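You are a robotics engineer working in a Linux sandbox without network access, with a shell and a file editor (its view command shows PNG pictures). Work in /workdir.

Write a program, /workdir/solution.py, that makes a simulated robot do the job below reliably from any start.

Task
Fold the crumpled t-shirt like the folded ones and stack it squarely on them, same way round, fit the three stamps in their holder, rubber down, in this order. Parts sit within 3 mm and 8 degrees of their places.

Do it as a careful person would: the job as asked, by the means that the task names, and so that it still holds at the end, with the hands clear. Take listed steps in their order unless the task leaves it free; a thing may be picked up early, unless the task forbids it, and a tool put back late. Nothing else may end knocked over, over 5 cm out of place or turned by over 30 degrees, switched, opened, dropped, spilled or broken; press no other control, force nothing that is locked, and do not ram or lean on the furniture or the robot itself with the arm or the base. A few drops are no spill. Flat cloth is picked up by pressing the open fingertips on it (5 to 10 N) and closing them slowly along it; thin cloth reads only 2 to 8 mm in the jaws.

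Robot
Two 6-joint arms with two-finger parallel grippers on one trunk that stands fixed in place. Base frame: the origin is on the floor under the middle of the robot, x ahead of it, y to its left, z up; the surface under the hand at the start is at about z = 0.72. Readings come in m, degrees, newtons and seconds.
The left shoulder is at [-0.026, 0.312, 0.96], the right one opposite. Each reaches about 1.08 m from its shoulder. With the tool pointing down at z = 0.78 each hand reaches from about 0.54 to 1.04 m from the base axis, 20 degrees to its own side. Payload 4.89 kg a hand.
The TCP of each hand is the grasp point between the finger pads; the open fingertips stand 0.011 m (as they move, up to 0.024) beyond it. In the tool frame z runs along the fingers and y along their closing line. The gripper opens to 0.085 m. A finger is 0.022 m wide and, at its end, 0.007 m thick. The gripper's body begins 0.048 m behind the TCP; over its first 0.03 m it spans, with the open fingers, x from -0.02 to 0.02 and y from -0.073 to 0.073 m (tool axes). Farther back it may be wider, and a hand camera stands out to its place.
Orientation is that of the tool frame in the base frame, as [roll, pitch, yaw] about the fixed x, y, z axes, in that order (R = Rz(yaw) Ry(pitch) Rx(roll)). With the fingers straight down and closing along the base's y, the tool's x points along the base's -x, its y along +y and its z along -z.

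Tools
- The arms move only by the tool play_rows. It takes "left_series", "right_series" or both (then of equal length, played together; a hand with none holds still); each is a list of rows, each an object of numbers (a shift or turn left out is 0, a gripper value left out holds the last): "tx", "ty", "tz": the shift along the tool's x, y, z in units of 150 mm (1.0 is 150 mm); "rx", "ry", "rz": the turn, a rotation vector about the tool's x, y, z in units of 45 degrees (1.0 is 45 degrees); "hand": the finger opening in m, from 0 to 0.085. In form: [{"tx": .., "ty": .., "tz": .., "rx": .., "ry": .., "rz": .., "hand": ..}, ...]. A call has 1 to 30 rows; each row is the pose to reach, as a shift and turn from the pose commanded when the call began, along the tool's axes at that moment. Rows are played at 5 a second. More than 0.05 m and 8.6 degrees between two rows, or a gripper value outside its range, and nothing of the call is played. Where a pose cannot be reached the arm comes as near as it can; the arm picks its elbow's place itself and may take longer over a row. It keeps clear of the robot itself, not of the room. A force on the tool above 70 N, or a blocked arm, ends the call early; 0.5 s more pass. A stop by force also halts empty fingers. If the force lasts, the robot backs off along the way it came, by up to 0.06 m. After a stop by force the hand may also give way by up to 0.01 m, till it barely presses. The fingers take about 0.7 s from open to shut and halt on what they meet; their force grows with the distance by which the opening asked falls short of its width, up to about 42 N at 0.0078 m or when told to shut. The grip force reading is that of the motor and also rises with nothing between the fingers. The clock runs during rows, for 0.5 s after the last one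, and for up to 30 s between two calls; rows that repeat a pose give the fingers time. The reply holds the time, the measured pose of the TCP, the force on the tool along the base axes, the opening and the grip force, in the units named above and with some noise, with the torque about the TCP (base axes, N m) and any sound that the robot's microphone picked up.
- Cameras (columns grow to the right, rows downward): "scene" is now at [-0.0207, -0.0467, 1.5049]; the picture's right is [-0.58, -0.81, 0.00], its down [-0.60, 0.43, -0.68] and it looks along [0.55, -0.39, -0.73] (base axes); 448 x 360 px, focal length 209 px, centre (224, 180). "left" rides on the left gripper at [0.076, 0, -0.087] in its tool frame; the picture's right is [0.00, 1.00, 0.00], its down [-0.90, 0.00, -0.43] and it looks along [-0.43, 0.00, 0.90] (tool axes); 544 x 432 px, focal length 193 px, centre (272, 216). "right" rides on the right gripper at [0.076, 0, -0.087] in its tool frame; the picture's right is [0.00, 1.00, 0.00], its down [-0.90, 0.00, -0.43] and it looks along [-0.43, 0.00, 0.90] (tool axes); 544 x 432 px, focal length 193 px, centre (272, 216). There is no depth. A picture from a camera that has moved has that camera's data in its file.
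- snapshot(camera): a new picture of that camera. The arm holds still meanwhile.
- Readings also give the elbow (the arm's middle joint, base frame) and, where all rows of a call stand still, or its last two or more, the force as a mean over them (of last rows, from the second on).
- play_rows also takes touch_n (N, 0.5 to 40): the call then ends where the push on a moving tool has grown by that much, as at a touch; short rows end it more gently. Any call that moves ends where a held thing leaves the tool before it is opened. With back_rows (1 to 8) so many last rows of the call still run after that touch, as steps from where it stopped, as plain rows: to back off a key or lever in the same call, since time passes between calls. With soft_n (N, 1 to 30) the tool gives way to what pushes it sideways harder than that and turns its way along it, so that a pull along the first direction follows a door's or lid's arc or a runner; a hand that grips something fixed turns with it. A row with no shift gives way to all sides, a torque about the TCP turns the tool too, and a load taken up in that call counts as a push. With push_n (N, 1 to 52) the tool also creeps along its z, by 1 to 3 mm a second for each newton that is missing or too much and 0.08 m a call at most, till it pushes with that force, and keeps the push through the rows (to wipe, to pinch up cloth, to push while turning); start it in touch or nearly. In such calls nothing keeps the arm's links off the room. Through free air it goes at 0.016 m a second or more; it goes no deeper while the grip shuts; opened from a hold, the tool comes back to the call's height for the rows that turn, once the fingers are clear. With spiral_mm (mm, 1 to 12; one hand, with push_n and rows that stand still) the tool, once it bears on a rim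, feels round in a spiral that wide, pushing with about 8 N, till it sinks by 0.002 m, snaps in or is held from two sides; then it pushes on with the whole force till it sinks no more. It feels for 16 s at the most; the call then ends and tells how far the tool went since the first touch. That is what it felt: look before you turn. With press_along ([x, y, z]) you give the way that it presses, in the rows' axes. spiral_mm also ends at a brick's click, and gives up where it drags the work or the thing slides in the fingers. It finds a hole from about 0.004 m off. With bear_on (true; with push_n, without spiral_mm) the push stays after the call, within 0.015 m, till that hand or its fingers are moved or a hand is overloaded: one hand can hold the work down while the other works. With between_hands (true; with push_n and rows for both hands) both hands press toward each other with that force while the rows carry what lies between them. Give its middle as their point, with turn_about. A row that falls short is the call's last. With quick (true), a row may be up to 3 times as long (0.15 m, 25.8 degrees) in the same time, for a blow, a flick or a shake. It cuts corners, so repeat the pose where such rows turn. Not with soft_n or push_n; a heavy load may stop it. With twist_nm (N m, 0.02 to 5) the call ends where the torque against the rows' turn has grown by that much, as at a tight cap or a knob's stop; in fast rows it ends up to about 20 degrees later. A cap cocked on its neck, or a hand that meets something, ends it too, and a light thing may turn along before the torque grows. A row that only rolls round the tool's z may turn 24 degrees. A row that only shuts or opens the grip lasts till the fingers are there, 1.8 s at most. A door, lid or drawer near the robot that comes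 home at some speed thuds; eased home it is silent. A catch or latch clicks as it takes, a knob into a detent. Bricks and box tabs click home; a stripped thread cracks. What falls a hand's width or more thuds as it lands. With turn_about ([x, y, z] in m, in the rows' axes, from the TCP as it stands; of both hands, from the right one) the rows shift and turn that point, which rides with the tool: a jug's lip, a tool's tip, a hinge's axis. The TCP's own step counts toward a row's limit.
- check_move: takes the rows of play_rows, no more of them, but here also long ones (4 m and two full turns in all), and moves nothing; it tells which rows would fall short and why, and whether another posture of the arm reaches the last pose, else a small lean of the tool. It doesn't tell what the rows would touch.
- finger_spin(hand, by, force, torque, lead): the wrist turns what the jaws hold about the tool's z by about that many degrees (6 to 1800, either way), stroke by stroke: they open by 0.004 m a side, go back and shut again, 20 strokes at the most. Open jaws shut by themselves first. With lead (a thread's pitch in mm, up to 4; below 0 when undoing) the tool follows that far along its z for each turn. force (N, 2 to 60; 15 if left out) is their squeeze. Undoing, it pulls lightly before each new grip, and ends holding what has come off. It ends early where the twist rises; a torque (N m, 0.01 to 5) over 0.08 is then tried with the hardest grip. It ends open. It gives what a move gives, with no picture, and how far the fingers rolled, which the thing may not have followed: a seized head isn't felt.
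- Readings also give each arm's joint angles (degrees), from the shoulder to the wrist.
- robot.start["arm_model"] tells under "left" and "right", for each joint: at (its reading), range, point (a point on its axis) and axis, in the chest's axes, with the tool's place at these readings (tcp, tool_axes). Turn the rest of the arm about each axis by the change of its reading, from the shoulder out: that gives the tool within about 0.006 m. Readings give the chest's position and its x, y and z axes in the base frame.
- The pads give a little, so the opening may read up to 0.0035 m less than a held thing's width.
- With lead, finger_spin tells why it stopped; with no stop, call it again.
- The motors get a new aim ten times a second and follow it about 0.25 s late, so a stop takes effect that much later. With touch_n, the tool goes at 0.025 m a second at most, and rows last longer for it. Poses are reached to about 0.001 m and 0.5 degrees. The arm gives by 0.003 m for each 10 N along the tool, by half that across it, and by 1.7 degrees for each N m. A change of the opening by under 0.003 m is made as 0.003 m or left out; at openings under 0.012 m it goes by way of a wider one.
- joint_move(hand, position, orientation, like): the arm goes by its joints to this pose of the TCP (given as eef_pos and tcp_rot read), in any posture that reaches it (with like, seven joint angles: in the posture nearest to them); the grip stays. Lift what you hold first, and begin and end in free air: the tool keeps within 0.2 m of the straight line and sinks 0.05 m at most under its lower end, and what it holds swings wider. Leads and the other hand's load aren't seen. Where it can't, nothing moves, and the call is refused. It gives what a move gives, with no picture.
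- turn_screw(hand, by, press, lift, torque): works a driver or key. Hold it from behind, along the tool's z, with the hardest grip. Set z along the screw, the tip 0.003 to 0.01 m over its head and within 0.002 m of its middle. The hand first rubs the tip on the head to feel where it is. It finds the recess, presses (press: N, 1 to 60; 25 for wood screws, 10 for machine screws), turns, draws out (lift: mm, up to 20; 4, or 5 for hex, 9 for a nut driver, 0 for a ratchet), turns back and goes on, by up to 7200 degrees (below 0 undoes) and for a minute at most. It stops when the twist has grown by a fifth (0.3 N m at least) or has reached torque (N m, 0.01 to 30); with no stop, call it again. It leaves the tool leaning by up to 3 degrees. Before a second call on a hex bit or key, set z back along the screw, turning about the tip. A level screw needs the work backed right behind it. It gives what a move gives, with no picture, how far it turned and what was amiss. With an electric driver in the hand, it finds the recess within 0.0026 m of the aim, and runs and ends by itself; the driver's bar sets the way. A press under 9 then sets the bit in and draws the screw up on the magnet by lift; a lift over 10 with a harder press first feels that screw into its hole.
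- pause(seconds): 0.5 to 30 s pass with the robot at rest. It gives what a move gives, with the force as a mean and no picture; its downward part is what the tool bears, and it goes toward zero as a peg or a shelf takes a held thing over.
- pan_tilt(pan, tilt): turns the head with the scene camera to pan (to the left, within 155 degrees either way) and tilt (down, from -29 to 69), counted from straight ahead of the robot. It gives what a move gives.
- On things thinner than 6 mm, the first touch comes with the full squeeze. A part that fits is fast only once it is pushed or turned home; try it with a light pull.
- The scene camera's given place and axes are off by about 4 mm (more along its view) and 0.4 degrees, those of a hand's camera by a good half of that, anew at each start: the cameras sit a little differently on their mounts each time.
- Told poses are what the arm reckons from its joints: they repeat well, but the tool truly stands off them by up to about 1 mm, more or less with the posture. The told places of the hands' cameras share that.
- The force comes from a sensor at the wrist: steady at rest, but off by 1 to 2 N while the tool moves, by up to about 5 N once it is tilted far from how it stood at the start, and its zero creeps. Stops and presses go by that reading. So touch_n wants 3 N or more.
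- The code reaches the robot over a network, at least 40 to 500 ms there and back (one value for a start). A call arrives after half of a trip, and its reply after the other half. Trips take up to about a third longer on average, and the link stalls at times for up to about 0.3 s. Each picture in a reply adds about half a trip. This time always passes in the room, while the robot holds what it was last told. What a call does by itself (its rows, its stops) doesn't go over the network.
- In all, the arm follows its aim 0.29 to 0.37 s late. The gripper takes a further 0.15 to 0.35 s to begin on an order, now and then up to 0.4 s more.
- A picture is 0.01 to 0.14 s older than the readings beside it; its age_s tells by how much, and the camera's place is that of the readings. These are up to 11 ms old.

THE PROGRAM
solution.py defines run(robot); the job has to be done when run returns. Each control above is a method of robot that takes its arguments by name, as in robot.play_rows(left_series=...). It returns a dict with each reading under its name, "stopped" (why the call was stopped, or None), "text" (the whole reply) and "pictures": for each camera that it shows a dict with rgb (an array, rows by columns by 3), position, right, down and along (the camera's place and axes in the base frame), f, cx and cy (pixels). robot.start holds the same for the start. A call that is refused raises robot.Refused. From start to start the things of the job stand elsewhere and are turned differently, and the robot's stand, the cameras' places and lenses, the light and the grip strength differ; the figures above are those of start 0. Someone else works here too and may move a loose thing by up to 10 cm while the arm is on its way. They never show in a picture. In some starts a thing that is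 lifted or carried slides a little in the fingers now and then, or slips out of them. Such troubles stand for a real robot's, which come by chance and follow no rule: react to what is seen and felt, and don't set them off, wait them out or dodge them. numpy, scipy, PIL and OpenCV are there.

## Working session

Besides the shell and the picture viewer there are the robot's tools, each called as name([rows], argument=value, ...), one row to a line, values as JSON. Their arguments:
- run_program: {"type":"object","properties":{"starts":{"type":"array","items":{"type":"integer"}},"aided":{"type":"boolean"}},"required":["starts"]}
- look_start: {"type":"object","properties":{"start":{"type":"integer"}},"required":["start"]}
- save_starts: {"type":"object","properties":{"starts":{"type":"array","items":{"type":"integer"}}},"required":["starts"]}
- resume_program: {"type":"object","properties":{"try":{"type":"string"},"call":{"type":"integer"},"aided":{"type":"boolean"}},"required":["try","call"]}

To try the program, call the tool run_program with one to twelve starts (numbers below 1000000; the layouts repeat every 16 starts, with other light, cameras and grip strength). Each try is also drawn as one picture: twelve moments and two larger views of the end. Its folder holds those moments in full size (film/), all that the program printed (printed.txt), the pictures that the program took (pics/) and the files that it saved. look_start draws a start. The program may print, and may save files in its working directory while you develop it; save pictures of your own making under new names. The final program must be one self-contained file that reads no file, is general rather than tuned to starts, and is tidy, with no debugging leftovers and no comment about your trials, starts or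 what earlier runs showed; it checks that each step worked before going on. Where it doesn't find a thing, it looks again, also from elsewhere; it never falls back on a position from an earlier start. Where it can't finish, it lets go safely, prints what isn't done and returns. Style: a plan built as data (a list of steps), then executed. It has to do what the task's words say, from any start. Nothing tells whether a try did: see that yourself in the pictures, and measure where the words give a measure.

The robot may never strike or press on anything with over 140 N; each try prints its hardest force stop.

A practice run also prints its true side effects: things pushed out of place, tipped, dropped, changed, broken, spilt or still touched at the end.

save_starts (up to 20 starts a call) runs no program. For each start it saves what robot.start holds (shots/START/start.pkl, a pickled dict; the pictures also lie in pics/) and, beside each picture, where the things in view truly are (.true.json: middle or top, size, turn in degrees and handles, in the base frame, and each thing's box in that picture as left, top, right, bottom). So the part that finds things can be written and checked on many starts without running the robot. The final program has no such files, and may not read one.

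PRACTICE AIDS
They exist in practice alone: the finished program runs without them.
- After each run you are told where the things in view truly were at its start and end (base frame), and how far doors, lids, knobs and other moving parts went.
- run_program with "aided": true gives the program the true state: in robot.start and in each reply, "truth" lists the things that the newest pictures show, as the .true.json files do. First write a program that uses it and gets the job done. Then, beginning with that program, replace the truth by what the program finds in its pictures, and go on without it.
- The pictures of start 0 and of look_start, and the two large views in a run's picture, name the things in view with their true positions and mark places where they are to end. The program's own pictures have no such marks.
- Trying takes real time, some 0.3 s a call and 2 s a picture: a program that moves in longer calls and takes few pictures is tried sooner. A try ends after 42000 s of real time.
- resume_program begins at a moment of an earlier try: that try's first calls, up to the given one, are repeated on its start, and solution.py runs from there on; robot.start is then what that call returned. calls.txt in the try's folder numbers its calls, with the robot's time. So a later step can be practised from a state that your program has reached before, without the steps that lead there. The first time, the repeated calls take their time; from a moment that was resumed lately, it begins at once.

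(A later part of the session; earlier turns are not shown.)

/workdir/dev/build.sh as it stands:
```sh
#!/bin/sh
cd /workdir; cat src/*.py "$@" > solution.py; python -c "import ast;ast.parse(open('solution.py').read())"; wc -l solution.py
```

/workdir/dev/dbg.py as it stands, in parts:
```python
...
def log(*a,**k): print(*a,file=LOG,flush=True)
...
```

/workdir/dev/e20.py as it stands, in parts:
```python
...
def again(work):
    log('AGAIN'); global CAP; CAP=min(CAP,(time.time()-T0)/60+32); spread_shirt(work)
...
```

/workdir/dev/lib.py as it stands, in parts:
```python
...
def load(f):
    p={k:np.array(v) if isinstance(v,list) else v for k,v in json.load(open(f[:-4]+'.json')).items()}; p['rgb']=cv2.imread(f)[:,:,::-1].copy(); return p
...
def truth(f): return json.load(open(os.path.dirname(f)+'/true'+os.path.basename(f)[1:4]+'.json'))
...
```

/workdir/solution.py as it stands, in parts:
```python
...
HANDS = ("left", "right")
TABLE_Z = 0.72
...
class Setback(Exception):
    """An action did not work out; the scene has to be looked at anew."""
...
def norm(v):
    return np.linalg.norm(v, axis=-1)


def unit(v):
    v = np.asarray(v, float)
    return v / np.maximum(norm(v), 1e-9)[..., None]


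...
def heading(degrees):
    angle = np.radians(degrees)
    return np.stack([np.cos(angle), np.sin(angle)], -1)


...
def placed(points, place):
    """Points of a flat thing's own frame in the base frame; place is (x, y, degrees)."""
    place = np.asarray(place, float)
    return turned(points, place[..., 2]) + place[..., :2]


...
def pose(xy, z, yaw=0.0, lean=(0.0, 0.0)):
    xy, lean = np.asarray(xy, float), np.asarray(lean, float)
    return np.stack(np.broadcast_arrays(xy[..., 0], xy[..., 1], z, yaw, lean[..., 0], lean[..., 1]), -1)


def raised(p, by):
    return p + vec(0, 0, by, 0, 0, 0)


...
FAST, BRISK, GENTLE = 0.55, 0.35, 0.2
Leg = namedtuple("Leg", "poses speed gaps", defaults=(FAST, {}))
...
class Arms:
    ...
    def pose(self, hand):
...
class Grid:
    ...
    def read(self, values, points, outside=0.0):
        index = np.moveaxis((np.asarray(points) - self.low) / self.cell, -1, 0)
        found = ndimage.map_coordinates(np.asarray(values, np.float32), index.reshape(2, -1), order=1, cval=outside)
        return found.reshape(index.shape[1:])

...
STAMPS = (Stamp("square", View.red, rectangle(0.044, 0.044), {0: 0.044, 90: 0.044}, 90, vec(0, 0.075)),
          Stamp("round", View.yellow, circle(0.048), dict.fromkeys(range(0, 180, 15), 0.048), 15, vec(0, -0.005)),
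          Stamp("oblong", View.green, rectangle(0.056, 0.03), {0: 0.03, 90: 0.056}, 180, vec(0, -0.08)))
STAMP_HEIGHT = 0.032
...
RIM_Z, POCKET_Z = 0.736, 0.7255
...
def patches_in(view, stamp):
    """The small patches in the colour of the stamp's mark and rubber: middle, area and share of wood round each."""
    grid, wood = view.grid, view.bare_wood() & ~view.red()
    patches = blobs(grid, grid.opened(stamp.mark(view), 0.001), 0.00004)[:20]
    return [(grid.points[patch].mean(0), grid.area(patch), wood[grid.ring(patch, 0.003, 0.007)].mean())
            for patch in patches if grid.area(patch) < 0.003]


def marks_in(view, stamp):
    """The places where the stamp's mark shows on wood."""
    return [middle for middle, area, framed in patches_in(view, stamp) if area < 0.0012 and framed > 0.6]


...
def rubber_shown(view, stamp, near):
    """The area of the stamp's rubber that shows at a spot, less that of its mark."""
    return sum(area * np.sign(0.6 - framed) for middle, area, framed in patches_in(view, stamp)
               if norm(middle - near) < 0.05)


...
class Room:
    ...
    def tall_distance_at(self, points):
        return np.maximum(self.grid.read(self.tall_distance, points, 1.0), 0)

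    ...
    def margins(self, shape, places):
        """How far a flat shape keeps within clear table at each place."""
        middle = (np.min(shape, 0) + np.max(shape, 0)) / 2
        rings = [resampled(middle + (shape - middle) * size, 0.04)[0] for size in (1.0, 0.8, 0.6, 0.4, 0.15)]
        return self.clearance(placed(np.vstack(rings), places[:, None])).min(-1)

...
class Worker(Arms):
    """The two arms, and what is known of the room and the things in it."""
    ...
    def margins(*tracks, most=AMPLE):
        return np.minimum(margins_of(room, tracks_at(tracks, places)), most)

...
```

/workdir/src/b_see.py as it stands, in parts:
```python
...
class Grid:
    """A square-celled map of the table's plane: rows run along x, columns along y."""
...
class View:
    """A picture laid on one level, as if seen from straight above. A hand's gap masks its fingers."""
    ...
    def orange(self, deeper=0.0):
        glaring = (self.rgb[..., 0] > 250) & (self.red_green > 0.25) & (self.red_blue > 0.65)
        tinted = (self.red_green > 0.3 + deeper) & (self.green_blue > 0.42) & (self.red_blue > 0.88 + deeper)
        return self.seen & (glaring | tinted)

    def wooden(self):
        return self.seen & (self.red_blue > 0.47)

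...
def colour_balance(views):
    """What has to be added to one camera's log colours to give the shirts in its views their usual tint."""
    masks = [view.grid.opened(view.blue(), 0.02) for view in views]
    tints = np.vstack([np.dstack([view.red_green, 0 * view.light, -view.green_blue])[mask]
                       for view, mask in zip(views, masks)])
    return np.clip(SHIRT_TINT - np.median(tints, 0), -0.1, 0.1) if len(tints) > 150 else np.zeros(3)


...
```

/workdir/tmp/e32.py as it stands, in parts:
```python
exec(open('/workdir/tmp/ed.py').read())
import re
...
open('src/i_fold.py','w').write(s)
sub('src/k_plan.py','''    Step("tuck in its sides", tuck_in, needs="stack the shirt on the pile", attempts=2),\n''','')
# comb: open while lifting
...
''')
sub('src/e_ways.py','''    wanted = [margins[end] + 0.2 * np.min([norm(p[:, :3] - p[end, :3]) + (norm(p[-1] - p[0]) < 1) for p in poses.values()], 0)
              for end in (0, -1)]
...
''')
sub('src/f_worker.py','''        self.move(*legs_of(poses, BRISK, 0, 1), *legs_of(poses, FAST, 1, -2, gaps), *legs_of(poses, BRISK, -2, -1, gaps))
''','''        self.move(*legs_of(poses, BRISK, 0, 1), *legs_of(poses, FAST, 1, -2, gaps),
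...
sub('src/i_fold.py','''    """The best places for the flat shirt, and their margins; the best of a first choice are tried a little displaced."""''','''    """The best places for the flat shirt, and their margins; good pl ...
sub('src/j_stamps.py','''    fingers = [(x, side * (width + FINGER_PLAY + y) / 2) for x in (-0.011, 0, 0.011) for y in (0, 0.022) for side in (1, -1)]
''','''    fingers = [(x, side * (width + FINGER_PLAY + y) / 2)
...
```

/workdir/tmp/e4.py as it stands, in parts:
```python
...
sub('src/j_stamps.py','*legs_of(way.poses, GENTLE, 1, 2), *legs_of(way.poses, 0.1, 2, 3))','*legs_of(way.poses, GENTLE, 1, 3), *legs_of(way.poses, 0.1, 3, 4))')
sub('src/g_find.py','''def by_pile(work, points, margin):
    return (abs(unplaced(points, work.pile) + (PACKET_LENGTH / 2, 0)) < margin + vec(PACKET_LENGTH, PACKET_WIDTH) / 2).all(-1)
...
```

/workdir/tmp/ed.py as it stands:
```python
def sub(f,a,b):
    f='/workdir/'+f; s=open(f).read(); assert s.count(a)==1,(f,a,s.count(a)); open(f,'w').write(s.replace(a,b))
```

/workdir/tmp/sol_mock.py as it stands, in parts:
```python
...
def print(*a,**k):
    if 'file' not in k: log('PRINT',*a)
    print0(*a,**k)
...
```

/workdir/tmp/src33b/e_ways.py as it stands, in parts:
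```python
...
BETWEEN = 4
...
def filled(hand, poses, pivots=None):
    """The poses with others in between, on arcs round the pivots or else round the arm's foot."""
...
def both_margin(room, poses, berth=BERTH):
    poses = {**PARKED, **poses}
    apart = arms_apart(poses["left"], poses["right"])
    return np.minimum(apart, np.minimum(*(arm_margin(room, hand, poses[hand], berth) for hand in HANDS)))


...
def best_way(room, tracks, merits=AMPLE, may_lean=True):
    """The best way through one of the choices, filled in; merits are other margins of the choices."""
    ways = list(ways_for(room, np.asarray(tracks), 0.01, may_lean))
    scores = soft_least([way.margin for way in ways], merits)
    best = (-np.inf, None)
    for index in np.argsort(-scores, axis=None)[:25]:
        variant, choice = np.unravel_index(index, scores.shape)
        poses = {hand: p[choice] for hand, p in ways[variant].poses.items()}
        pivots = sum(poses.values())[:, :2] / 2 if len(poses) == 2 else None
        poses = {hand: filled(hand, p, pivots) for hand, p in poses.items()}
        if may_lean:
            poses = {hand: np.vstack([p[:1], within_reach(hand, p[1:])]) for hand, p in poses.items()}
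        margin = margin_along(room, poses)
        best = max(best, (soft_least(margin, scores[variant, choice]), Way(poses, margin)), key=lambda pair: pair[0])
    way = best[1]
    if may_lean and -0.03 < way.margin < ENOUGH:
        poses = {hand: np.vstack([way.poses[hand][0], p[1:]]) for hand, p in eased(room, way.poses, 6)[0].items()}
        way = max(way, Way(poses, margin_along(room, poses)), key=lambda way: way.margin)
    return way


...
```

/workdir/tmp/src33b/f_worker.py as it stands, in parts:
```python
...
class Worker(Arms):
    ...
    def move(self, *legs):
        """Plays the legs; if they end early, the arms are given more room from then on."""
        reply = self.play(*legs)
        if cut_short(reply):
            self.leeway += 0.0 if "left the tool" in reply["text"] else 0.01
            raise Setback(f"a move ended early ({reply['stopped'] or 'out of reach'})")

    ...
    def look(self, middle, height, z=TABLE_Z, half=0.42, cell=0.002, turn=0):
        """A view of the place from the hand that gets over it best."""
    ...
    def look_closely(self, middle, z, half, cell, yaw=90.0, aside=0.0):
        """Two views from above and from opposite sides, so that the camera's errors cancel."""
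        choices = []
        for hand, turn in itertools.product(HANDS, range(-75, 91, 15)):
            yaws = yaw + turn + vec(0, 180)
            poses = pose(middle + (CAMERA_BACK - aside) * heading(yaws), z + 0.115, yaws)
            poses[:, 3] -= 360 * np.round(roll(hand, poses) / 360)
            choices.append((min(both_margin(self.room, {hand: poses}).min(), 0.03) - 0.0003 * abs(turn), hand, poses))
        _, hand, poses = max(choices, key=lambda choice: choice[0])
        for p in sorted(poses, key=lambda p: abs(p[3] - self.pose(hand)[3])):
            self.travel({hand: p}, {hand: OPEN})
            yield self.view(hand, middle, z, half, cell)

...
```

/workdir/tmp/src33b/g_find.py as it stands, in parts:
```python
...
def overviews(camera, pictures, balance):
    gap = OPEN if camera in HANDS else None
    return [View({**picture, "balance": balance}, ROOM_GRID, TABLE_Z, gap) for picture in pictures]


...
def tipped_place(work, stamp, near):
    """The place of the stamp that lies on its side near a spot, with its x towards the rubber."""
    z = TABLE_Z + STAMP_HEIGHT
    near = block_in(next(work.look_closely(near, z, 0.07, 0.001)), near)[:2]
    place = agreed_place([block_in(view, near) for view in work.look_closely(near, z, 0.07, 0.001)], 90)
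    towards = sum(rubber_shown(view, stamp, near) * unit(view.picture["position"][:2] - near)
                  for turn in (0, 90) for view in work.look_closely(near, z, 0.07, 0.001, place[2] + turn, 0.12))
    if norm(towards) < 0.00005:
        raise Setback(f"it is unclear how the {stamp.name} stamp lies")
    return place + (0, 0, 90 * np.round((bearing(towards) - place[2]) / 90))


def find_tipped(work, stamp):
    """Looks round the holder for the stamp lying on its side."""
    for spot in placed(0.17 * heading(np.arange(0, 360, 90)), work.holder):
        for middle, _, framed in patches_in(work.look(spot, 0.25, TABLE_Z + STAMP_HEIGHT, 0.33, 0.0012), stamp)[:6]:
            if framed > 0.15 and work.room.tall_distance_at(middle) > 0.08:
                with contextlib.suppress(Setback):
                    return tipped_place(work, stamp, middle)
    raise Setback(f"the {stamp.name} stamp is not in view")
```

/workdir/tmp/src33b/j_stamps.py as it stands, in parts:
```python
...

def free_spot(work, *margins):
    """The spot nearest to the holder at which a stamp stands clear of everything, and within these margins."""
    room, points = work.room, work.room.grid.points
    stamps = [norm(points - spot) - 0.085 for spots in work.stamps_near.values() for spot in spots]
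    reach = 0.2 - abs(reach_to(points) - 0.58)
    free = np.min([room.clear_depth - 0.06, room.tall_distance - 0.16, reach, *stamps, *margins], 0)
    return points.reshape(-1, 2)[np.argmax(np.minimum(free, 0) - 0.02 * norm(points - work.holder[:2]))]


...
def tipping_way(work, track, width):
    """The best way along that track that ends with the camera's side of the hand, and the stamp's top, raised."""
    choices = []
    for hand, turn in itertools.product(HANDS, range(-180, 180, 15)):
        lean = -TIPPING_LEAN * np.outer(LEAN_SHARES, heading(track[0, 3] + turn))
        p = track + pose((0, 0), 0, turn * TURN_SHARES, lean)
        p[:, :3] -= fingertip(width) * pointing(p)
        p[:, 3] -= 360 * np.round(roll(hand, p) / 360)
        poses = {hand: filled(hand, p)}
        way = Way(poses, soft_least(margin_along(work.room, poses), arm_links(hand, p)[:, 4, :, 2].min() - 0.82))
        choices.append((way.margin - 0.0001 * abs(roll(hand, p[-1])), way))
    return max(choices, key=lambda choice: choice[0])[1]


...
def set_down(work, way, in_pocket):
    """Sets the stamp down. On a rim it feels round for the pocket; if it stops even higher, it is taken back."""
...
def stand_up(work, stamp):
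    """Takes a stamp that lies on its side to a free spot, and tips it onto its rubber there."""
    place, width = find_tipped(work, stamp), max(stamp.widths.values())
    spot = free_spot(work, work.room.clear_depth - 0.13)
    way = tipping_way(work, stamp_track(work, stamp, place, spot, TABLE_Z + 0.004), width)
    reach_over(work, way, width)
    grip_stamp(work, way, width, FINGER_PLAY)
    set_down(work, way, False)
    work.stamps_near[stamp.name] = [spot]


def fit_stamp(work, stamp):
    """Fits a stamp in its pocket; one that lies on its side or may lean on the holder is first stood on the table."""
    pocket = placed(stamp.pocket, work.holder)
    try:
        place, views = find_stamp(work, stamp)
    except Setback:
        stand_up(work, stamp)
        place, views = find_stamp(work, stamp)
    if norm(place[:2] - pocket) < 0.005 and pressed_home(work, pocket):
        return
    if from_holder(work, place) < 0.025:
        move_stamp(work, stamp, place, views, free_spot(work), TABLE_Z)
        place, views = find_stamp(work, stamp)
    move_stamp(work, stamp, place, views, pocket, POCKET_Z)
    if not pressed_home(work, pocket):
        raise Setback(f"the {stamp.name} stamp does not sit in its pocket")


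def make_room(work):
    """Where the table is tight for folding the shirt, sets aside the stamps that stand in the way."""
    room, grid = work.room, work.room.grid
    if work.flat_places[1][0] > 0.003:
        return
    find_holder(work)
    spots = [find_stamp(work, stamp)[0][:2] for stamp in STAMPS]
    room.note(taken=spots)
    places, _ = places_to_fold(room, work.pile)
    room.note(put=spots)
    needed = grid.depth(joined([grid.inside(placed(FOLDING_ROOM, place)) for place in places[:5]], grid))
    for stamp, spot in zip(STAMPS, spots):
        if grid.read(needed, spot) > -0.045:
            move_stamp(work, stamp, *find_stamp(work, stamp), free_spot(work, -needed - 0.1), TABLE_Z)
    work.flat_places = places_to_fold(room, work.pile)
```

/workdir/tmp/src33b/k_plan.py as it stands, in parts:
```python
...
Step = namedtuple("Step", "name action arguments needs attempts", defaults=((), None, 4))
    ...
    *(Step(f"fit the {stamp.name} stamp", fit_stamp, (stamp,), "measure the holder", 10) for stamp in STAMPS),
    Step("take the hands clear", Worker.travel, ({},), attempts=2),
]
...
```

View /workdir/tmp/a.png

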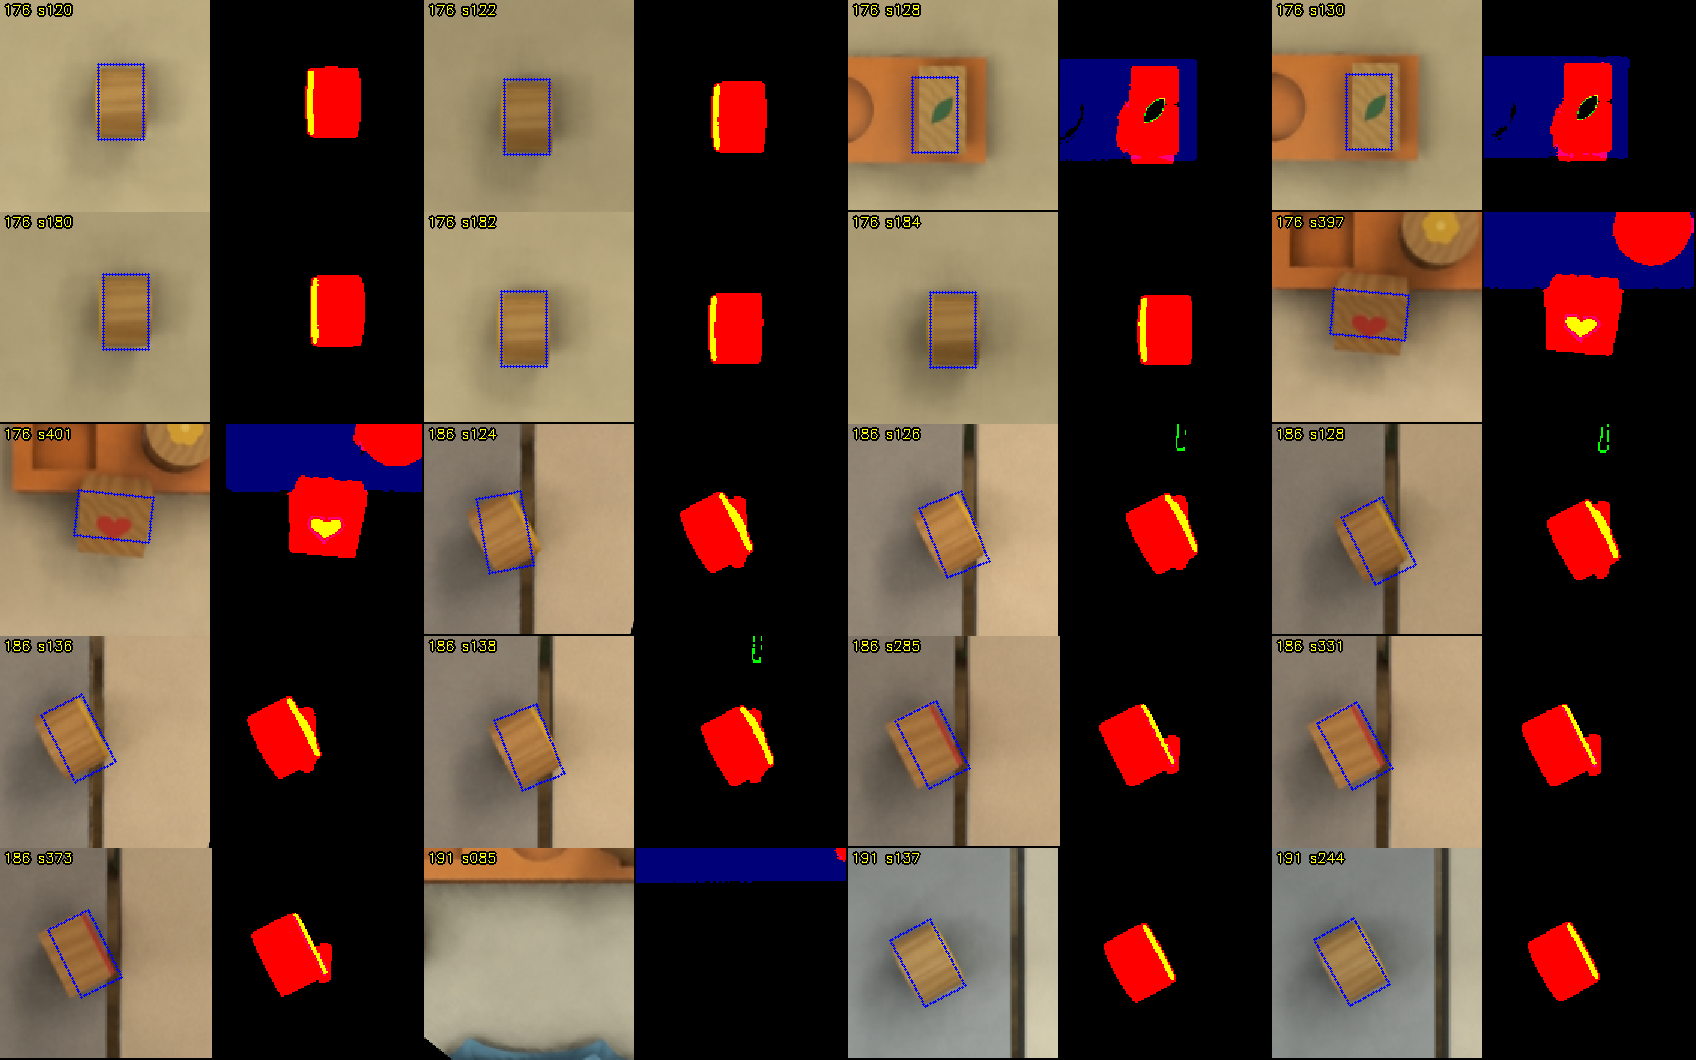

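```bash
cd /workdir; cat > tmp/e.py <<'EOF'
exec(open('/workdir/tmp/ed.py').read())
sub('src/e_ways.py','''        pivots = sum(poses.values())[:, :2] / 2 if len(poses) == 2 else None
''','''        pivots = sum(poses.values())[:, :2] / len(poses) if len(poses) == 2 or not may_lean else None
''')
sub('src/j_stamps.py','poses = {hand: filled(hand, p)}','poses = {hand: filled(hand, p, p[:, :2])}')
sub('src/j_stamps.py','''def free_spot(work, *margins):
    """The spot nearest to the holder at which a stamp stands clear of everything, and within these margins."""
''','''def free_spot(work, near, *margins):
    """The spot nearest to a place at which a stamp stands clear of everything, and within these margins."""
''')
sub('src/j_stamps.py','norm(points - work.holder[:2]))]','norm(points - near[:2]))]')
sub('src/j_stamps.py','''    spot = free_spot(work, work.room.clear_depth - 0.13)
''','''    work.stamps_near.pop(stamp.name, None)
    spot = free_spot(work, place, work.room.clear_depth - 0.13)
''')
sub('src/j_stamps.py','''    set_down(work, way, False)
    work.stamps_near[stamp.name] = [spot]
''','''    set_down(work, way, False)
    work.stamps_near[stamp.name] = [spot]
    work.move(Leg({hand: raised(poses[3 * BETWEEN], 0.09) for hand, poses in way.poses.items()}, GENTLE))
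''')
sub('src/j_stamps.py','free_spot(work), TABLE_Z)','free_spot(work, work.holder), TABLE_Z)')
sub('src/j_stamps.py','free_spot(work, -needed - 0.1)','free_spot(work, work.holder, -needed - 0.1)')
sub('src/j_stamps.py','''def make_room(work):''','''def check_stamps(work):
    """Looks over the holder; a stamp that has left its pocket is fitted again."""
    view = work.look(work.holder[:2], 0.25, POCKET_Z + STAMP_HEIGHT, 0.15, 0.001)
    for stamp in STAMPS:
        if all(norm(mark - placed(stamp.pocket, work.holder)) > 0.012 for mark in marks_in(view, stamp)):
            fit_stamp(work, stamp)
            raise Setback(f"the {stamp.name} stamp did not show in its pocket")


def make_room(work):''')
sub('src/k_plan.py','''    Step("take the hands clear"''','''    Step("check the holder", check_stamps, needs="measure the holder", attempts=6),
    Step("take the hands clear"''')
sub('src/f_worker.py','''        _, hand, poses = max(choices, key=lambda choice: choice[0])
        for p in sorted''','''        _, hand, poses = max(choices, key=lambda choice: choice[0])
        if both_margin(self.room, {hand: poses}).min() < -0.04:
            raise Setback("no hand gets close to the place")
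        for p in sorted''')
sub('src/g_find.py','''    towards = sum(rubber_shown(view, stamp, near) * unit(view.picture["position"][:2] - near)
                  for turn in (0, 90) for view in work.look_closely(near, z, 0.07, 0.001, place[2] + turn, 0.12))
    if norm(towards) < 0.00005:
''','''    shown = np.array([rubber_shown(view, stamp, near) * unit(view.picture["position"][:2] - near) for turn in (0, 90)
                      for view in work.look_closely(near, z, 0.07, 0.001, place[2] + turn, 0.12)])
    towards = shown.sum(0)
    if norm(towards) < max(0.00005, 0.12 * norm(shown).sum()):
''')
sub('src/g_find.py','''    """Looks round the holder for the stamp lying on its side."""
    for spot in placed(0.17 * heading(np.arange(0, 360, 90)), work.holder):
        for middle, _, framed in patches_in(work.look(spot, 0.25, TABLE_Z + STAMP_HEIGHT, 0.33, 0.0012), stamp)[:6]:
            if framed > 0.15 and work.room.tall_distance_at(middle) > 0.08:
''','''    """Looks for the stamp lying on its side, where it was last and round the holder."""
    others = [spot for name, spots in work.stamps_near.items() if name != stamp.name for spot in spots]
    for spot in [*work.stamps_near.get(stamp.name, ()), *placed(0.17 * heading(np.arange(0, 360, 90)), work.holder)]:
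        for middle, _, framed in patches_in(work.look(spot, 0.25, TABLE_Z + STAMP_HEIGHT, 0.33, 0.0012), stamp)[:6]:
            taken = any(norm(middle - other) < 0.022 for other in others)
            if framed > 0.15 and not taken and work.room.tall_distance_at(middle) > 0.08:
''')
EOF
python tmp/e.py; sh dev/build.sh; grep -n "may_lean=False\|, False)" solution.py; awk 'length>120' solution.py; cat dev/mockall.sh; sed -n 1,200p dev/mock.py | cut -c1-220
```

```text
2242 solution.py
659:        for reach, bend in [(0.035, False)] * 3 + [(0.022, False)] * 4 + [(0.025, True)] * 4 + [(0.017, True)] * 3:
1093:    ways = [eased(room, {hand: p[0] for hand, p in way.poses.items()}, 30) for way in ways_for(room, tracks, 0, False)]
1506:    for face_up in (True, False):
1668:        way = best_way(work.room, tracks_at(tracks, fit.place), merits, may_lean=False)
2060:    return best_way(work.room, tracks, vec(*merits), may_lean=False)
2149:    set_down(work, way, False)
cd /workdir; printf '%s\n' ${@:-0 1 3 4 5 6 8 9 10 11 13 14} | xargs -P2 -I{} sh -c 'timeout 560 python dev/mock.py {} > tmp/mock{}.out 2>&1'
for L in ${@:-0 1 3 4 5 6 8 9 10 11 13 14}; do echo "== $L $(grep best_way tmp/mock$L/log.txt | head -16| awk '{printf "%s:%s ",substr($2,1,5),$4*1000}') $(grep -c WARN tmp/mock$L/log.txt)W $(grep -o ' t [0-9.]*' tmp/mock$L/log.txt | tail -1)"; grep -E 'PRINT|Error' tmp/mock$L/log.txt | grep -v 'All steps' | uniq | head -3 | cut -c1-150; done
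# kinematic mock with a scripted shirt. usage: mock.py layout
import sys,pickle,json,os,glob
L=int(sys.argv[1]); D=f'/workdir/tmp/mock{L}'+os.environ.get('TAG',''); os.makedirs(D,exist_ok=True); os.chdir(D); SOL=os.environ.get('SOL','/workdir/solution.py')
exec(compile(open(SOL).read(),SOL,'exec'))
def load(f):
    p={k:np.array(v) if isinstance(v,list) else v for k,v in json.load(open(f[:-4]+'.json')).items()}; p['rgb']=cv2.imread(f)[:,:,::-1].copy(); return p
SV=sorted(glob.glob(f'/workdir/runs/009_start{L}/s*sv*.png')); VIEWS=[View(load(f),ROOM_GRID,TABLE_Z,None if 'scene' in f else .085) for f in SV]
if os.environ.get('S32'):
    ov={}
    for f in sorted(glob.glob('/workdir/runs/032_start%d/s*_survey.png'%(160+L))): ov.setdefault(os.path.basename(f).split('_')[1],[]).append(load(f))
    VIEWS=[v for c,p in ov.items() for v in overviews(c,p,colour_balance(overviews(c,p,0)))]
Room0=Room; ROOM=Room0(VIEWS); Room=lambda v:ROOM
T={}
for f in glob.glob(f'/workdir/shots/{L}/pics/*.true.json'):
    for t in json.load(open(f))['things']:
        if not(t['name'].startswith('folded') and t['centre'][2]<.74): T[t['name']]=t
for f in glob.glob(f'/workdir/runs/009_start{L}/true*.json'): T.update(json.load(open(f)))
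t=T.get('folded blue t-shirt') if L!=6 else dict(centre=[.35,.2],yaw=-45); PC=vec(*t['centre'][:2],t['yaw']+90); PILE=vec(*placed(vec(.107,0),PC),PC[2])
HOLD=vec(*ROOM.middle(ROOM.holders[0]),PC[2]); ST={s.name:vec(*T[s.name+' stamp']['centre'][:2],T[s.name+' stamp']['yaw']+90) if s.name+' stamp' in T else vec(*placed(vec(-.1,s.pocket[1]),HOLD),20) for s in STAMPS}
hp=load(glob.glob('/workdir/runs/007_start2/s*heap*.png')[0]); c=vec(*HEAPS[2]); HEAP=Cloth(View(hp,Grid(c-.2,c+.2,.002),.728,.085)).outline-c
o=T['blue t-shirt']; full=lambda a,b:pattern(a,b)[0]
SH=dict(poly=HEAP,place=vec(*HEAPS[L],bearing(vec(*o['own_corners'][3][:2])-HEAPS[L])-bearing(hp['own'][3,:2]-c)),pr=None,n=0)
class Mock:
    class Refused(Exception): pass
    def __init__(s):
        s.start=pickle.load(open(f'/workdir/shots/{L}/start.pkl','rb')); s.st=dict(s.start); s.st['text']=''; s.st['t']=0; s.start['truth']=list(T.values()); s.held=None
    def pan_tilt(s,**k): return dict(s.st)
    def snapshot(s,camera):
        if camera=='scene': return dict(pictures=s.start['pictures'],text='')
        R=Rotation.from_euler('xyz',s.st[camera+'_tcp_rot'],degrees=True).as_matrix()
        p=dict(position=s.st[camera+'_eef_pos']+R@[.076,0,-.087],right=R@[0,1,0],down=R@[-.9025,0,-.4307],along=R@[-.4307,0,.9025],f=192.7,cx=272,cy=216)
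        im=np.full((432,544,3),(200,186,156),np.uint8)
        def fill(q,z,col): cv2.fillPoly(im,[(np.stack(project(p,q,z),-1).clip(-2000,2000)*16).round().astype('i4')],col,cv2.LINE_AA,4)
        def pr(pl,z):
            for y,r,col in ((.049,.02,(220,70,70)),(0,.024,(240,240,230)),(-.049,.014,(50,130,90))): fill(placed(circle(2*r)[0]+(0,y),pl),z,col)
        B=(105,146,158); fill(placed(PACKET[0],PILE),.758,B); pr(vec(*placed(vec(-.138,0),PILE),PILE[2]),.758)
        z=SH.get('z',.728); fill(placed(SH['poly'],SH['place']),z,B)
        if SH['pr'] is not None: pr(vec(*placed(vec(*SH['pr'][:2]),SH['place']),SH['place'][2]+SH['pr'][2]),z)
        if z>.77: cv2.polylines(im,[(np.stack(project(p,placed(COLLAR_SEAM,SH['place']),z),-1)*16).round().astype('i4')],False,(90,125,136),1,cv2.LINE_AA,4)
        fill(placed(rectangle(*HOLDER_SIZE)[0],HOLD),RIM_Z,(230,140,68))
        for st in STAMPS: fill(placed(st.shape[0]+st.pocket,HOLD),RIM_Z,(190,116,56))
        for st,col in zip(STAMPS,((220,80,70),(230,205,70),(70,130,95))): fill(placed(st.shape[0],ST[st.name]),.752,(205,160,100)); fill(placed(circle(.014)[0],ST[st.name]),.752,col)
        p['rgb']=im; return dict(pictures={camera:p},text='')
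    def play_rows(s,**k):
        a=Arms(s); a.readings=s.st; R0={h:Rotation.from_euler('xyz',s.st[h+'_tcp_rot'],degrees=True) for h in HANDS}; p0={h:vec(*s.st[h+'_eef_pos']) for h in HANDS}
        hs=[h for h in HANDS if h+'_series' in k]; n=len(k[hs[0]+'_series']); assert n<=30; s.st['t']=round(s.st['t']+n*.2+1,1); w=where(1)
        for i in range(n):
            for h in hs:
                v=np.array([[0]*6]+[list(r.values())[:6] for r in k[h+'_series']]); d=v[i+1]-v[i]; q=3 if k.get('quick') else 1
                assert (Rotation.from_rotvec(v[i,3:]*45,degrees=True).inv()*Rotation.from_rotvec(v[i+1,3:]*45,degrees=True)).magnitude()<.15*q and norm(d[:3])*.15<=.05*q,(d,q)
                s.st[h+'_eef_pos']=(p0[h]+R0[h].apply(v[i+1,:3]*.15*(.2 if w=='pull_taut' else .6 if 'touch_n' in k and w!='grip_stamp' else 1))).round(4).tolist(); s.st[h+'_tcp_rot']=(R0[h]*Rotation.from_rotvec(v[i+1,3:
                if 'hand' in k[h+'_series'][i]: s.st[h+'_finger_gap']=max(.004,k[h+'_series'][i]['hand']+.009*(w=='grip_stamp'))
                s.st[h+'_grasp_force']=15; p=a.pose(h); st=posture(h,p).stretch
                if arm_margin(ROOM,h,p)<-.008: log('WARN margin',h,i,p,arm_margin(ROOM,h,p),arm_margin(None,h,p))
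                if st>.815 or st<.16 or abs(roll(h,p))>168: log('WARN',h,i,p,st,roll(h,p))
            ap=arms_apart(a.pose('left'),a.pose('right'))
            if ap<-.005: log('WARN apart',i,ap)
        return dict(s.st)
RNG=np.random.default_rng(int(os.environ.get('SEED',0))+100*L); NOISE=float(os.environ.get('NOISE',0))
rel0=Worker.release
def release(w,*a,**k):
    who=where(4); P=w.way.poses
    if 'nudge' in who: return rel0(w,*a,**k)
    P=w.way.poses; E=np.array([p[-1] for p in P.values()]); S=np.array([p[max(-len(p),-1-4*BETWEEN)] for p in P.values()]); d=unit((E-S).mean(0)[:2]); m=E[:,:2].mean(0); ang=bearing(d)
    F0=np.array([p[0] for p in P.values()]); FU=(E[norm(F0[:,:2]-SH['place'][:2]).argmin(),:2]-m)@turned(d,90)>0
    if 'draw_out' in who: SH.update(poly=np.array([(.02,.01),(-.15,.07),(-.47,.08),(-.46,-.08),(-.15,-.04),(.02,-.01)]),place=vec(*m,ang),pr=(-.23,.01,-90),z=.728)
    elif 'by_ends' in who: SH.update(poly=np.vstack([[(-.105,0)],OPEN_SIDE[5:],np.multiply(OPEN_SIDE[:4:-1],(1,-1))]),place=vec(*(m+.11*d),ang),pr=(-.14,0,0) if FU else None)
    elif 'lay_flat' in who:
        e=RNG.uniform(-1,1,3)*NOISE; d=turned(d,7*e[2]); m=m+.008*e[:2]
        SH.update(poly=FLAT[0],place=vec(*(m+.069*d),bearing(d)) if 'shoulders' in where(5) else vec(*(m-.395*d),bearing(d)+180),pr=None,n=0)
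    elif 'fold_side' in who: SH['n']+=len(P); SH.update(poly=[0,full(SLANTED_SIDE,OPEN_SIDE),full(FOLDED_SIDE,OPEN_SIDE),full(FOLDED_SIDE,SLANTED_SIDE),STRIP[0],STRIP[0]][SH['n']])
    elif 'fold_across' in who: SH.update(poly=DOUBLED[0],pr=None)
    elif 'turn_over' in who:
        on=E[0,2]>.785; d=unit(list(P.values())[0][-1,:2]-list(P.values())[0][-3,:2]); SH.update(place=vec(*(m+.062*d),bearing(d)),z=.777 if on else .728,pr=(-.144,0,0) if on else None)
    elif 'off_pile' in who: pass
    elif 'stack_shirt' in who: e=RNG.uniform(-1,1)*NOISE*.03; SH.update(poly=PACKET[0],place=vec(*placed(vec(0,e),PILE),PILE[2]+e*280),z=.782,pr=(-.144,0,0))
    elif 'square_up' in who: SH.update(place=PILE)
    elif 'turn_onto' in who: SH.update(poly=PACKET[0],place=PILE,z=.782,pr=(-.144,0,0))
    elif 'set_down' in who: n=min(ST,key=lambda k:norm(ST[k][:2]-F0[0,:2])); ST[n]=vec(*E[0,:2],ST[n][2]+E[0,3]-F0[0,3]); log('MOVED',n,F0[0,:2],E[0,:2])
    elif 'nudge' in who: pass
    elif 'vcarry' in who: SH.update(place=PILE,z=.777)
    elif 'carry_to' in who: SH.update(place=PILE,z=.777)
    rel0(w,*a,**k)
Worker.release=release
t=time.time(); run(Mock()); print0('time',time.time()-t)
```

```bash
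cd /workdir; cat > tmp/t7.py <<'EOF'
exec(open('/workdir/dev/lib.py').read())
BAL={}
def bal(f):
    d=os.path.dirname(f); c=os.path.basename(f).split('_')[1]
    if (d,c) not in BAL: BAL[d,c]=colour_balance(overviews(c,[load(g) for g in sorted(glob.glob(d+'/s*_%s_survey.png'%c))],0))
    return BAL[d,c]
new=View.bare_wood
old=lambda s: s.wooden()&~s.orange()
import random
fs=sorted(glob.glob('/workdir/runs/03[0123]*/s*find_stamp-look.png')); print(len(fs))
diff=0; seated=[0,0]; errs=[]
for f in fs[::2]:
    p=load(f); p['balance']=bal(f)
    c=p['position']+p['along']*(.752-p['position'][2])/p['along'][2]*1; near=(c[:2]+p['position'][:2])/2
    v=View(p,Grid(near-.25,near+.25,.0012),.752,.085)
    try: T=truth(f)
    except Exception: T={}
    for st in STAMPS:
        View.bare_wood=old; a=marks_in(v,st); View.bare_wood=new; b=marks_in(v,st)
        t=T.get(st.name+' stamp')
        if len(a)!=len(b): print(f[14:50],st.name,np.round(a,3).tolist(),np.round(b,3).tolist(),t and (t['centre'],t.get('tilt')))
        if t and abs(t['centre'][2]-.742)<.0011 and t.get('tilt',0)<3 and norm(np.array(t['centre'][:2])-near)<.13:
            e=min([norm(m-t['centre'][:2]) for m in b]+[1]); errs.append(e)
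print(np.round(sorted(errs),4))
EOF
timeout 200 python tmp/t7.py
```

```text
404
030_start129/s158_left_find_stamp-lo square [] [[0.605, 0.679]] ([0.604, 0.675, 0.742], 0)
033_start176/s176_right_find_stamp-l round [] [[0.658, -0.406]] ([0.659, -0.389, 0.744], 88)
033_start176/s244_right_find_stamp-l round [] [[0.657, -0.406]] ([0.659, -0.389, 0.744], 88)
033_start176/s357_left_find_stamp-lo square [] [[0.592, -0.113]] ([0.6, -0.111, 0.745], 34)
033_start176/s365_left_find_stamp-lo square [] [[0.595, -0.116]] ([0.6, -0.111, 0.745], 34)
033_start176/s369_left_find_stamp-lo square [] [[0.586, -0.115]] ([0.6, -0.111, 0.745], 34)
033_start176/s373_right_find_stamp-l square [] [[0.593, -0.105]] ([0.6, -0.111, 0.745], 34)
033_start182/s203_left_find_stamp-lo round [] [[0.512, 0.254]] ([0.506, 0.272, 0.744], 88)
033_start186/s090_left_find_stamp-lo round [] [[0.729, 0.803]] ([0.718, 0.82, 0.744], 88)
033_start186/s301_left_find_stamp-lo round [[0.561, 0.646]] [[0.561, 0.646], [0.557, 0.555]] ([0.555, 0.645, 0.742], 0)
033_start186/s343_left_find_stamp-lo round [[0.561, 0.646]] [[0.561, 0.646], [0.557, 0.555]] ([0.555, 0.645, 0.742], 0)
[0.0004 0.0009 0.001  0.0024 0.0027 0.0027 0.0028 0.0028 0.0028 0.0029 0.003  0.0035 0.0039 0.0046 0.0055 0.0055 0.0059 0.0065 0.0073 0.0076 0.0078]
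```

```bash
cd /workdir; sed -n 1650,1680p solution.py; cat >> dev/dbg.py <<'EOF'
lc0=Worker.look_closely
def lc(self,*a,**k):
    for v in lc0(self,*a,**k):
        log('  # CLOSE margin %.3f'%both_margin(self.room,{h:self.pose(h) for h in HANDS})); yield v
Worker.look_closely=lc
EOF
sh dev/build.sh dev/dbg.py; timeout 560 sh dev/mockall.sh 9 13 6 0; grep -h CLOSE tmp/mock{9,13,6,0}/log.txt | sort -k4 -n | head -5; tail -n 4 tmp/mock9/log.txt | cut -c1-200
```

```text
    outwards = unit(end - start)
    leans = [out * outwards + (collarwards, 0) for out in (15, 0) for collarwards in (0, 15, 28)]
    combs = [skimming([start, end], 0.0055, bearing(outwards) - 90, lean) for lean in leans]
    holds = [skimming([(x, -0.09 * side)] * 2, 0, yaw, lean)
             for x in (-0.07, -0.12) for yaw in (0, 90) for lean in leans]
    tracks = np.array(list(itertools.product(combs, holds)))
    return tracks, 0.03 - norm(tracks[:, :, 0, 4:] - 15 * outwards) @ (0.0006, 0.0002)


def by_combing(work, cloth):
    """Combs a doubled sleeve outwards while the other hand holds the shirt; then both open, to shed snagged cloth."""
    fit = back_of(cloth)
    for side in set(doubled_sides(cloth, fit.place) if fit else ()) - work.combed:
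        ends = [vec(-0.12, y * side) for y in (0.25, 0.235, 0.22)]
        ends = [end for end in ends if work.room.from_things(placed(end, fit.place)) > 0.012]
        if not ends:
            continue
        tracks, merits = combing_tracks(side, ends[0])
        way = best_way(work.room, tracks_at(tracks, fit.place), merits, may_lean=False)
        if way.margin > ENOUGH:
            first, last = ({hand: p[k] for hand, p in way.poses.items()} for k in (0, -1))
            work.combed.add(side)
            work.travel({hand: raised(p, 0.04) for hand, p in first.items()}, dict.fromkeys(HANDS, 0.0))
            work.cloth = None
            work.move(Leg(first, 0.08), grip_leg(HANDS, 0.0), Leg(last, 0.15),
                      Leg({hand: raised(p, 0.04) for hand, p in last.items()}, 0.06, dict.fromkeys(HANDS, 0.03)))
            return True
    return False


def is_smooth(cloth, fit):
2322 solution.py
== 9 stamp:22 stamp:84 draw_:77 broad:38 lay_f:13 first:13 first:1 first:0 pat_d:65 stamp:22 stamp:118 stamp:84  4W  t 372.4
== 13 stamp:105 stamp:122 draw_:77 broad:25 lay_f:0 first:5 first:-30 first:-12 first:-3 first:-26 first:-11 first:-3 first:-6 first:9 pat_d:65 stamp:102  6W  t 370.4
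== 6 stamp:39 stamp:97 draw_:30 broad:26 lay_f:32 first:32 first:32 first:-90 first:-98 first:-80 first:31 first:-9 first:-57 first:-11 first:15 first:8  0W  t 373.4
== 0 draw_:31 broad:56 lay_f:30 first:35 first:-1 first:28 pat_d:72 stamp:105 stamp:118 stamp:108  0W  t 306.6
  # CLOSE margin 0.029
  # CLOSE margin 0.029
  # CLOSE margin 0.033
  # CLOSE margin 0.034
  # CLOSE margin 0.037
202 look left=4 right=4 real 0 t 369.8  l [0.604, 0.704, 1.0075] F[0.0, 0.0, 0.0] g0.085/15 r [0.02, -0.77, 1.2] F[0.0, 0.0, 0.0] g0.03/15
203 snap left check_stamps-look 0.21 0.838
204  left=8 right=8 real 0 t 372.4  l [0.02, 0.77, 1.2] F[0.0, 0.0, 0.0] g0.085/15 r [0.02, -0.77, 1.2] F[0.0, 0.0, 0.0] g0.03/15
PRINT All steps are done.
```

```bash
cd /workdir; grep -A1 WARN tmp/mock9/log.txt tmp/mock13/log.txt | cut -c1-170; grep -h -E 'PRINT' tmp/mock{9,13,6,0}/log.txt; sh dev/build.sh; cp -r src tmp/src34; cp solution.py tmp/solution34.py; python -c "
import ast,sys; ast.parse(open('solution.py').read()); import solution; print(len(solution.PLAN))"; python -m pyflakes solution.py 2>&1 | head; grep -n "open(\|imwrite\|truth" solution.py
```

```text
tmp/mock9/log.txt:WARN margin right 3 [  0.641   0.277   0.746 112.659  -2.768  -1.156] -0.011368046133557146 0.000767461484138976
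tmp/mock9/log.txt-117 pinch left=4 right=4 real 0 t 209.4  l [0.588, 0.401, 0.7458] F[0.0, 0.0, 0.0] g0.05/15 r [0.6408, 0.2767, 0.7458] F[0.0, 0.0, 0.0] g0.05/15
--
tmp/mock9/log.txt:WARN margin right 0 [  0.641   0.277   0.746 112.659  -2.768  -1.156] -0.011368046133557146 0.000767461484138976
tmp/mock9/log.txt:WARN margin right 1 [  0.641   0.277   0.746 112.659  -2.768  -1.156] -0.011368046133557146 0.000767461484138976
tmp/mock9/log.txt:WARN margin right 2 [  0.641   0.277   0.746 112.659  -2.768  -1.156] -0.011368046133557146 0.000767461484138976
tmp/mock9/log.txt-119 pinch left=8 right=8 push_=6 real 0 t 212.0  l [0.5649, 0.3914, 0.7458] F[0.0, 0.0, 0.0] g0.004/15 r [0.6177, 0.2671, 0.7458] F[0.0, 0.0, 0.0] g0.00
--
tmp/mock13/log.txt:WARN margin right 2 [  0.622   0.211   0.753  89.925  -3.016 -11.996] -0.008460466994962503 0.026511426159579243
tmp/mock13/log.txt:WARN margin right 3 [  0.622   0.211   0.747  89.925  -3.016 -11.996] -0.012101781548758095 0.026847918473054455
tmp/mock13/log.txt-92 pinch left=4 right=4 real 0 t 147.8  l [0.6214, 0.4555, 0.7473] F[0.0, 0.0, 0.0] g0.04/15 r [0.6215, 0.2106, 0.7468] F[0.0, 0.0, 0.0] g0.04/15
--
tmp/mock13/log.txt:WARN margin right 0 [  0.622   0.211   0.747  89.925  -3.016 -11.996] -0.012101781548758095 0.026847918473054455
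tmp/mock13/log.txt:WARN margin right 1 [  0.622   0.211   0.747  89.925  -3.016 -11.996] -0.012101781548758095 0.026847918473054455
tmp/mock13/log.txt:WARN margin right 2 [  0.622   0.211   0.747  89.925  -3.016 -11.996] -0.012101781548758095 0.026847918473054455
tmp/mock13/log.txt:WARN margin right 3 [  0.618   0.211   0.747  89.925  -3.016 -11.996] -0.009540873146818932 0.02930976800827545
tmp/mock13/log.txt-94 pinch left=8 right=8 push_=6 real 0 t 150.4  l [0.6014, 0.4555, 0.7473] F[0.0, 0.0, 0.0] g0.004/15 r [0.6015, 0.2106, 0.7468] F[0.0, 0.0, 0.0] g0.00
PRINT All steps are done.
PRINT All steps are done.
PRINT All steps are done.
PRINT All steps are done.
2242 solution.py
16
python3.13: No module named pyflakes
```

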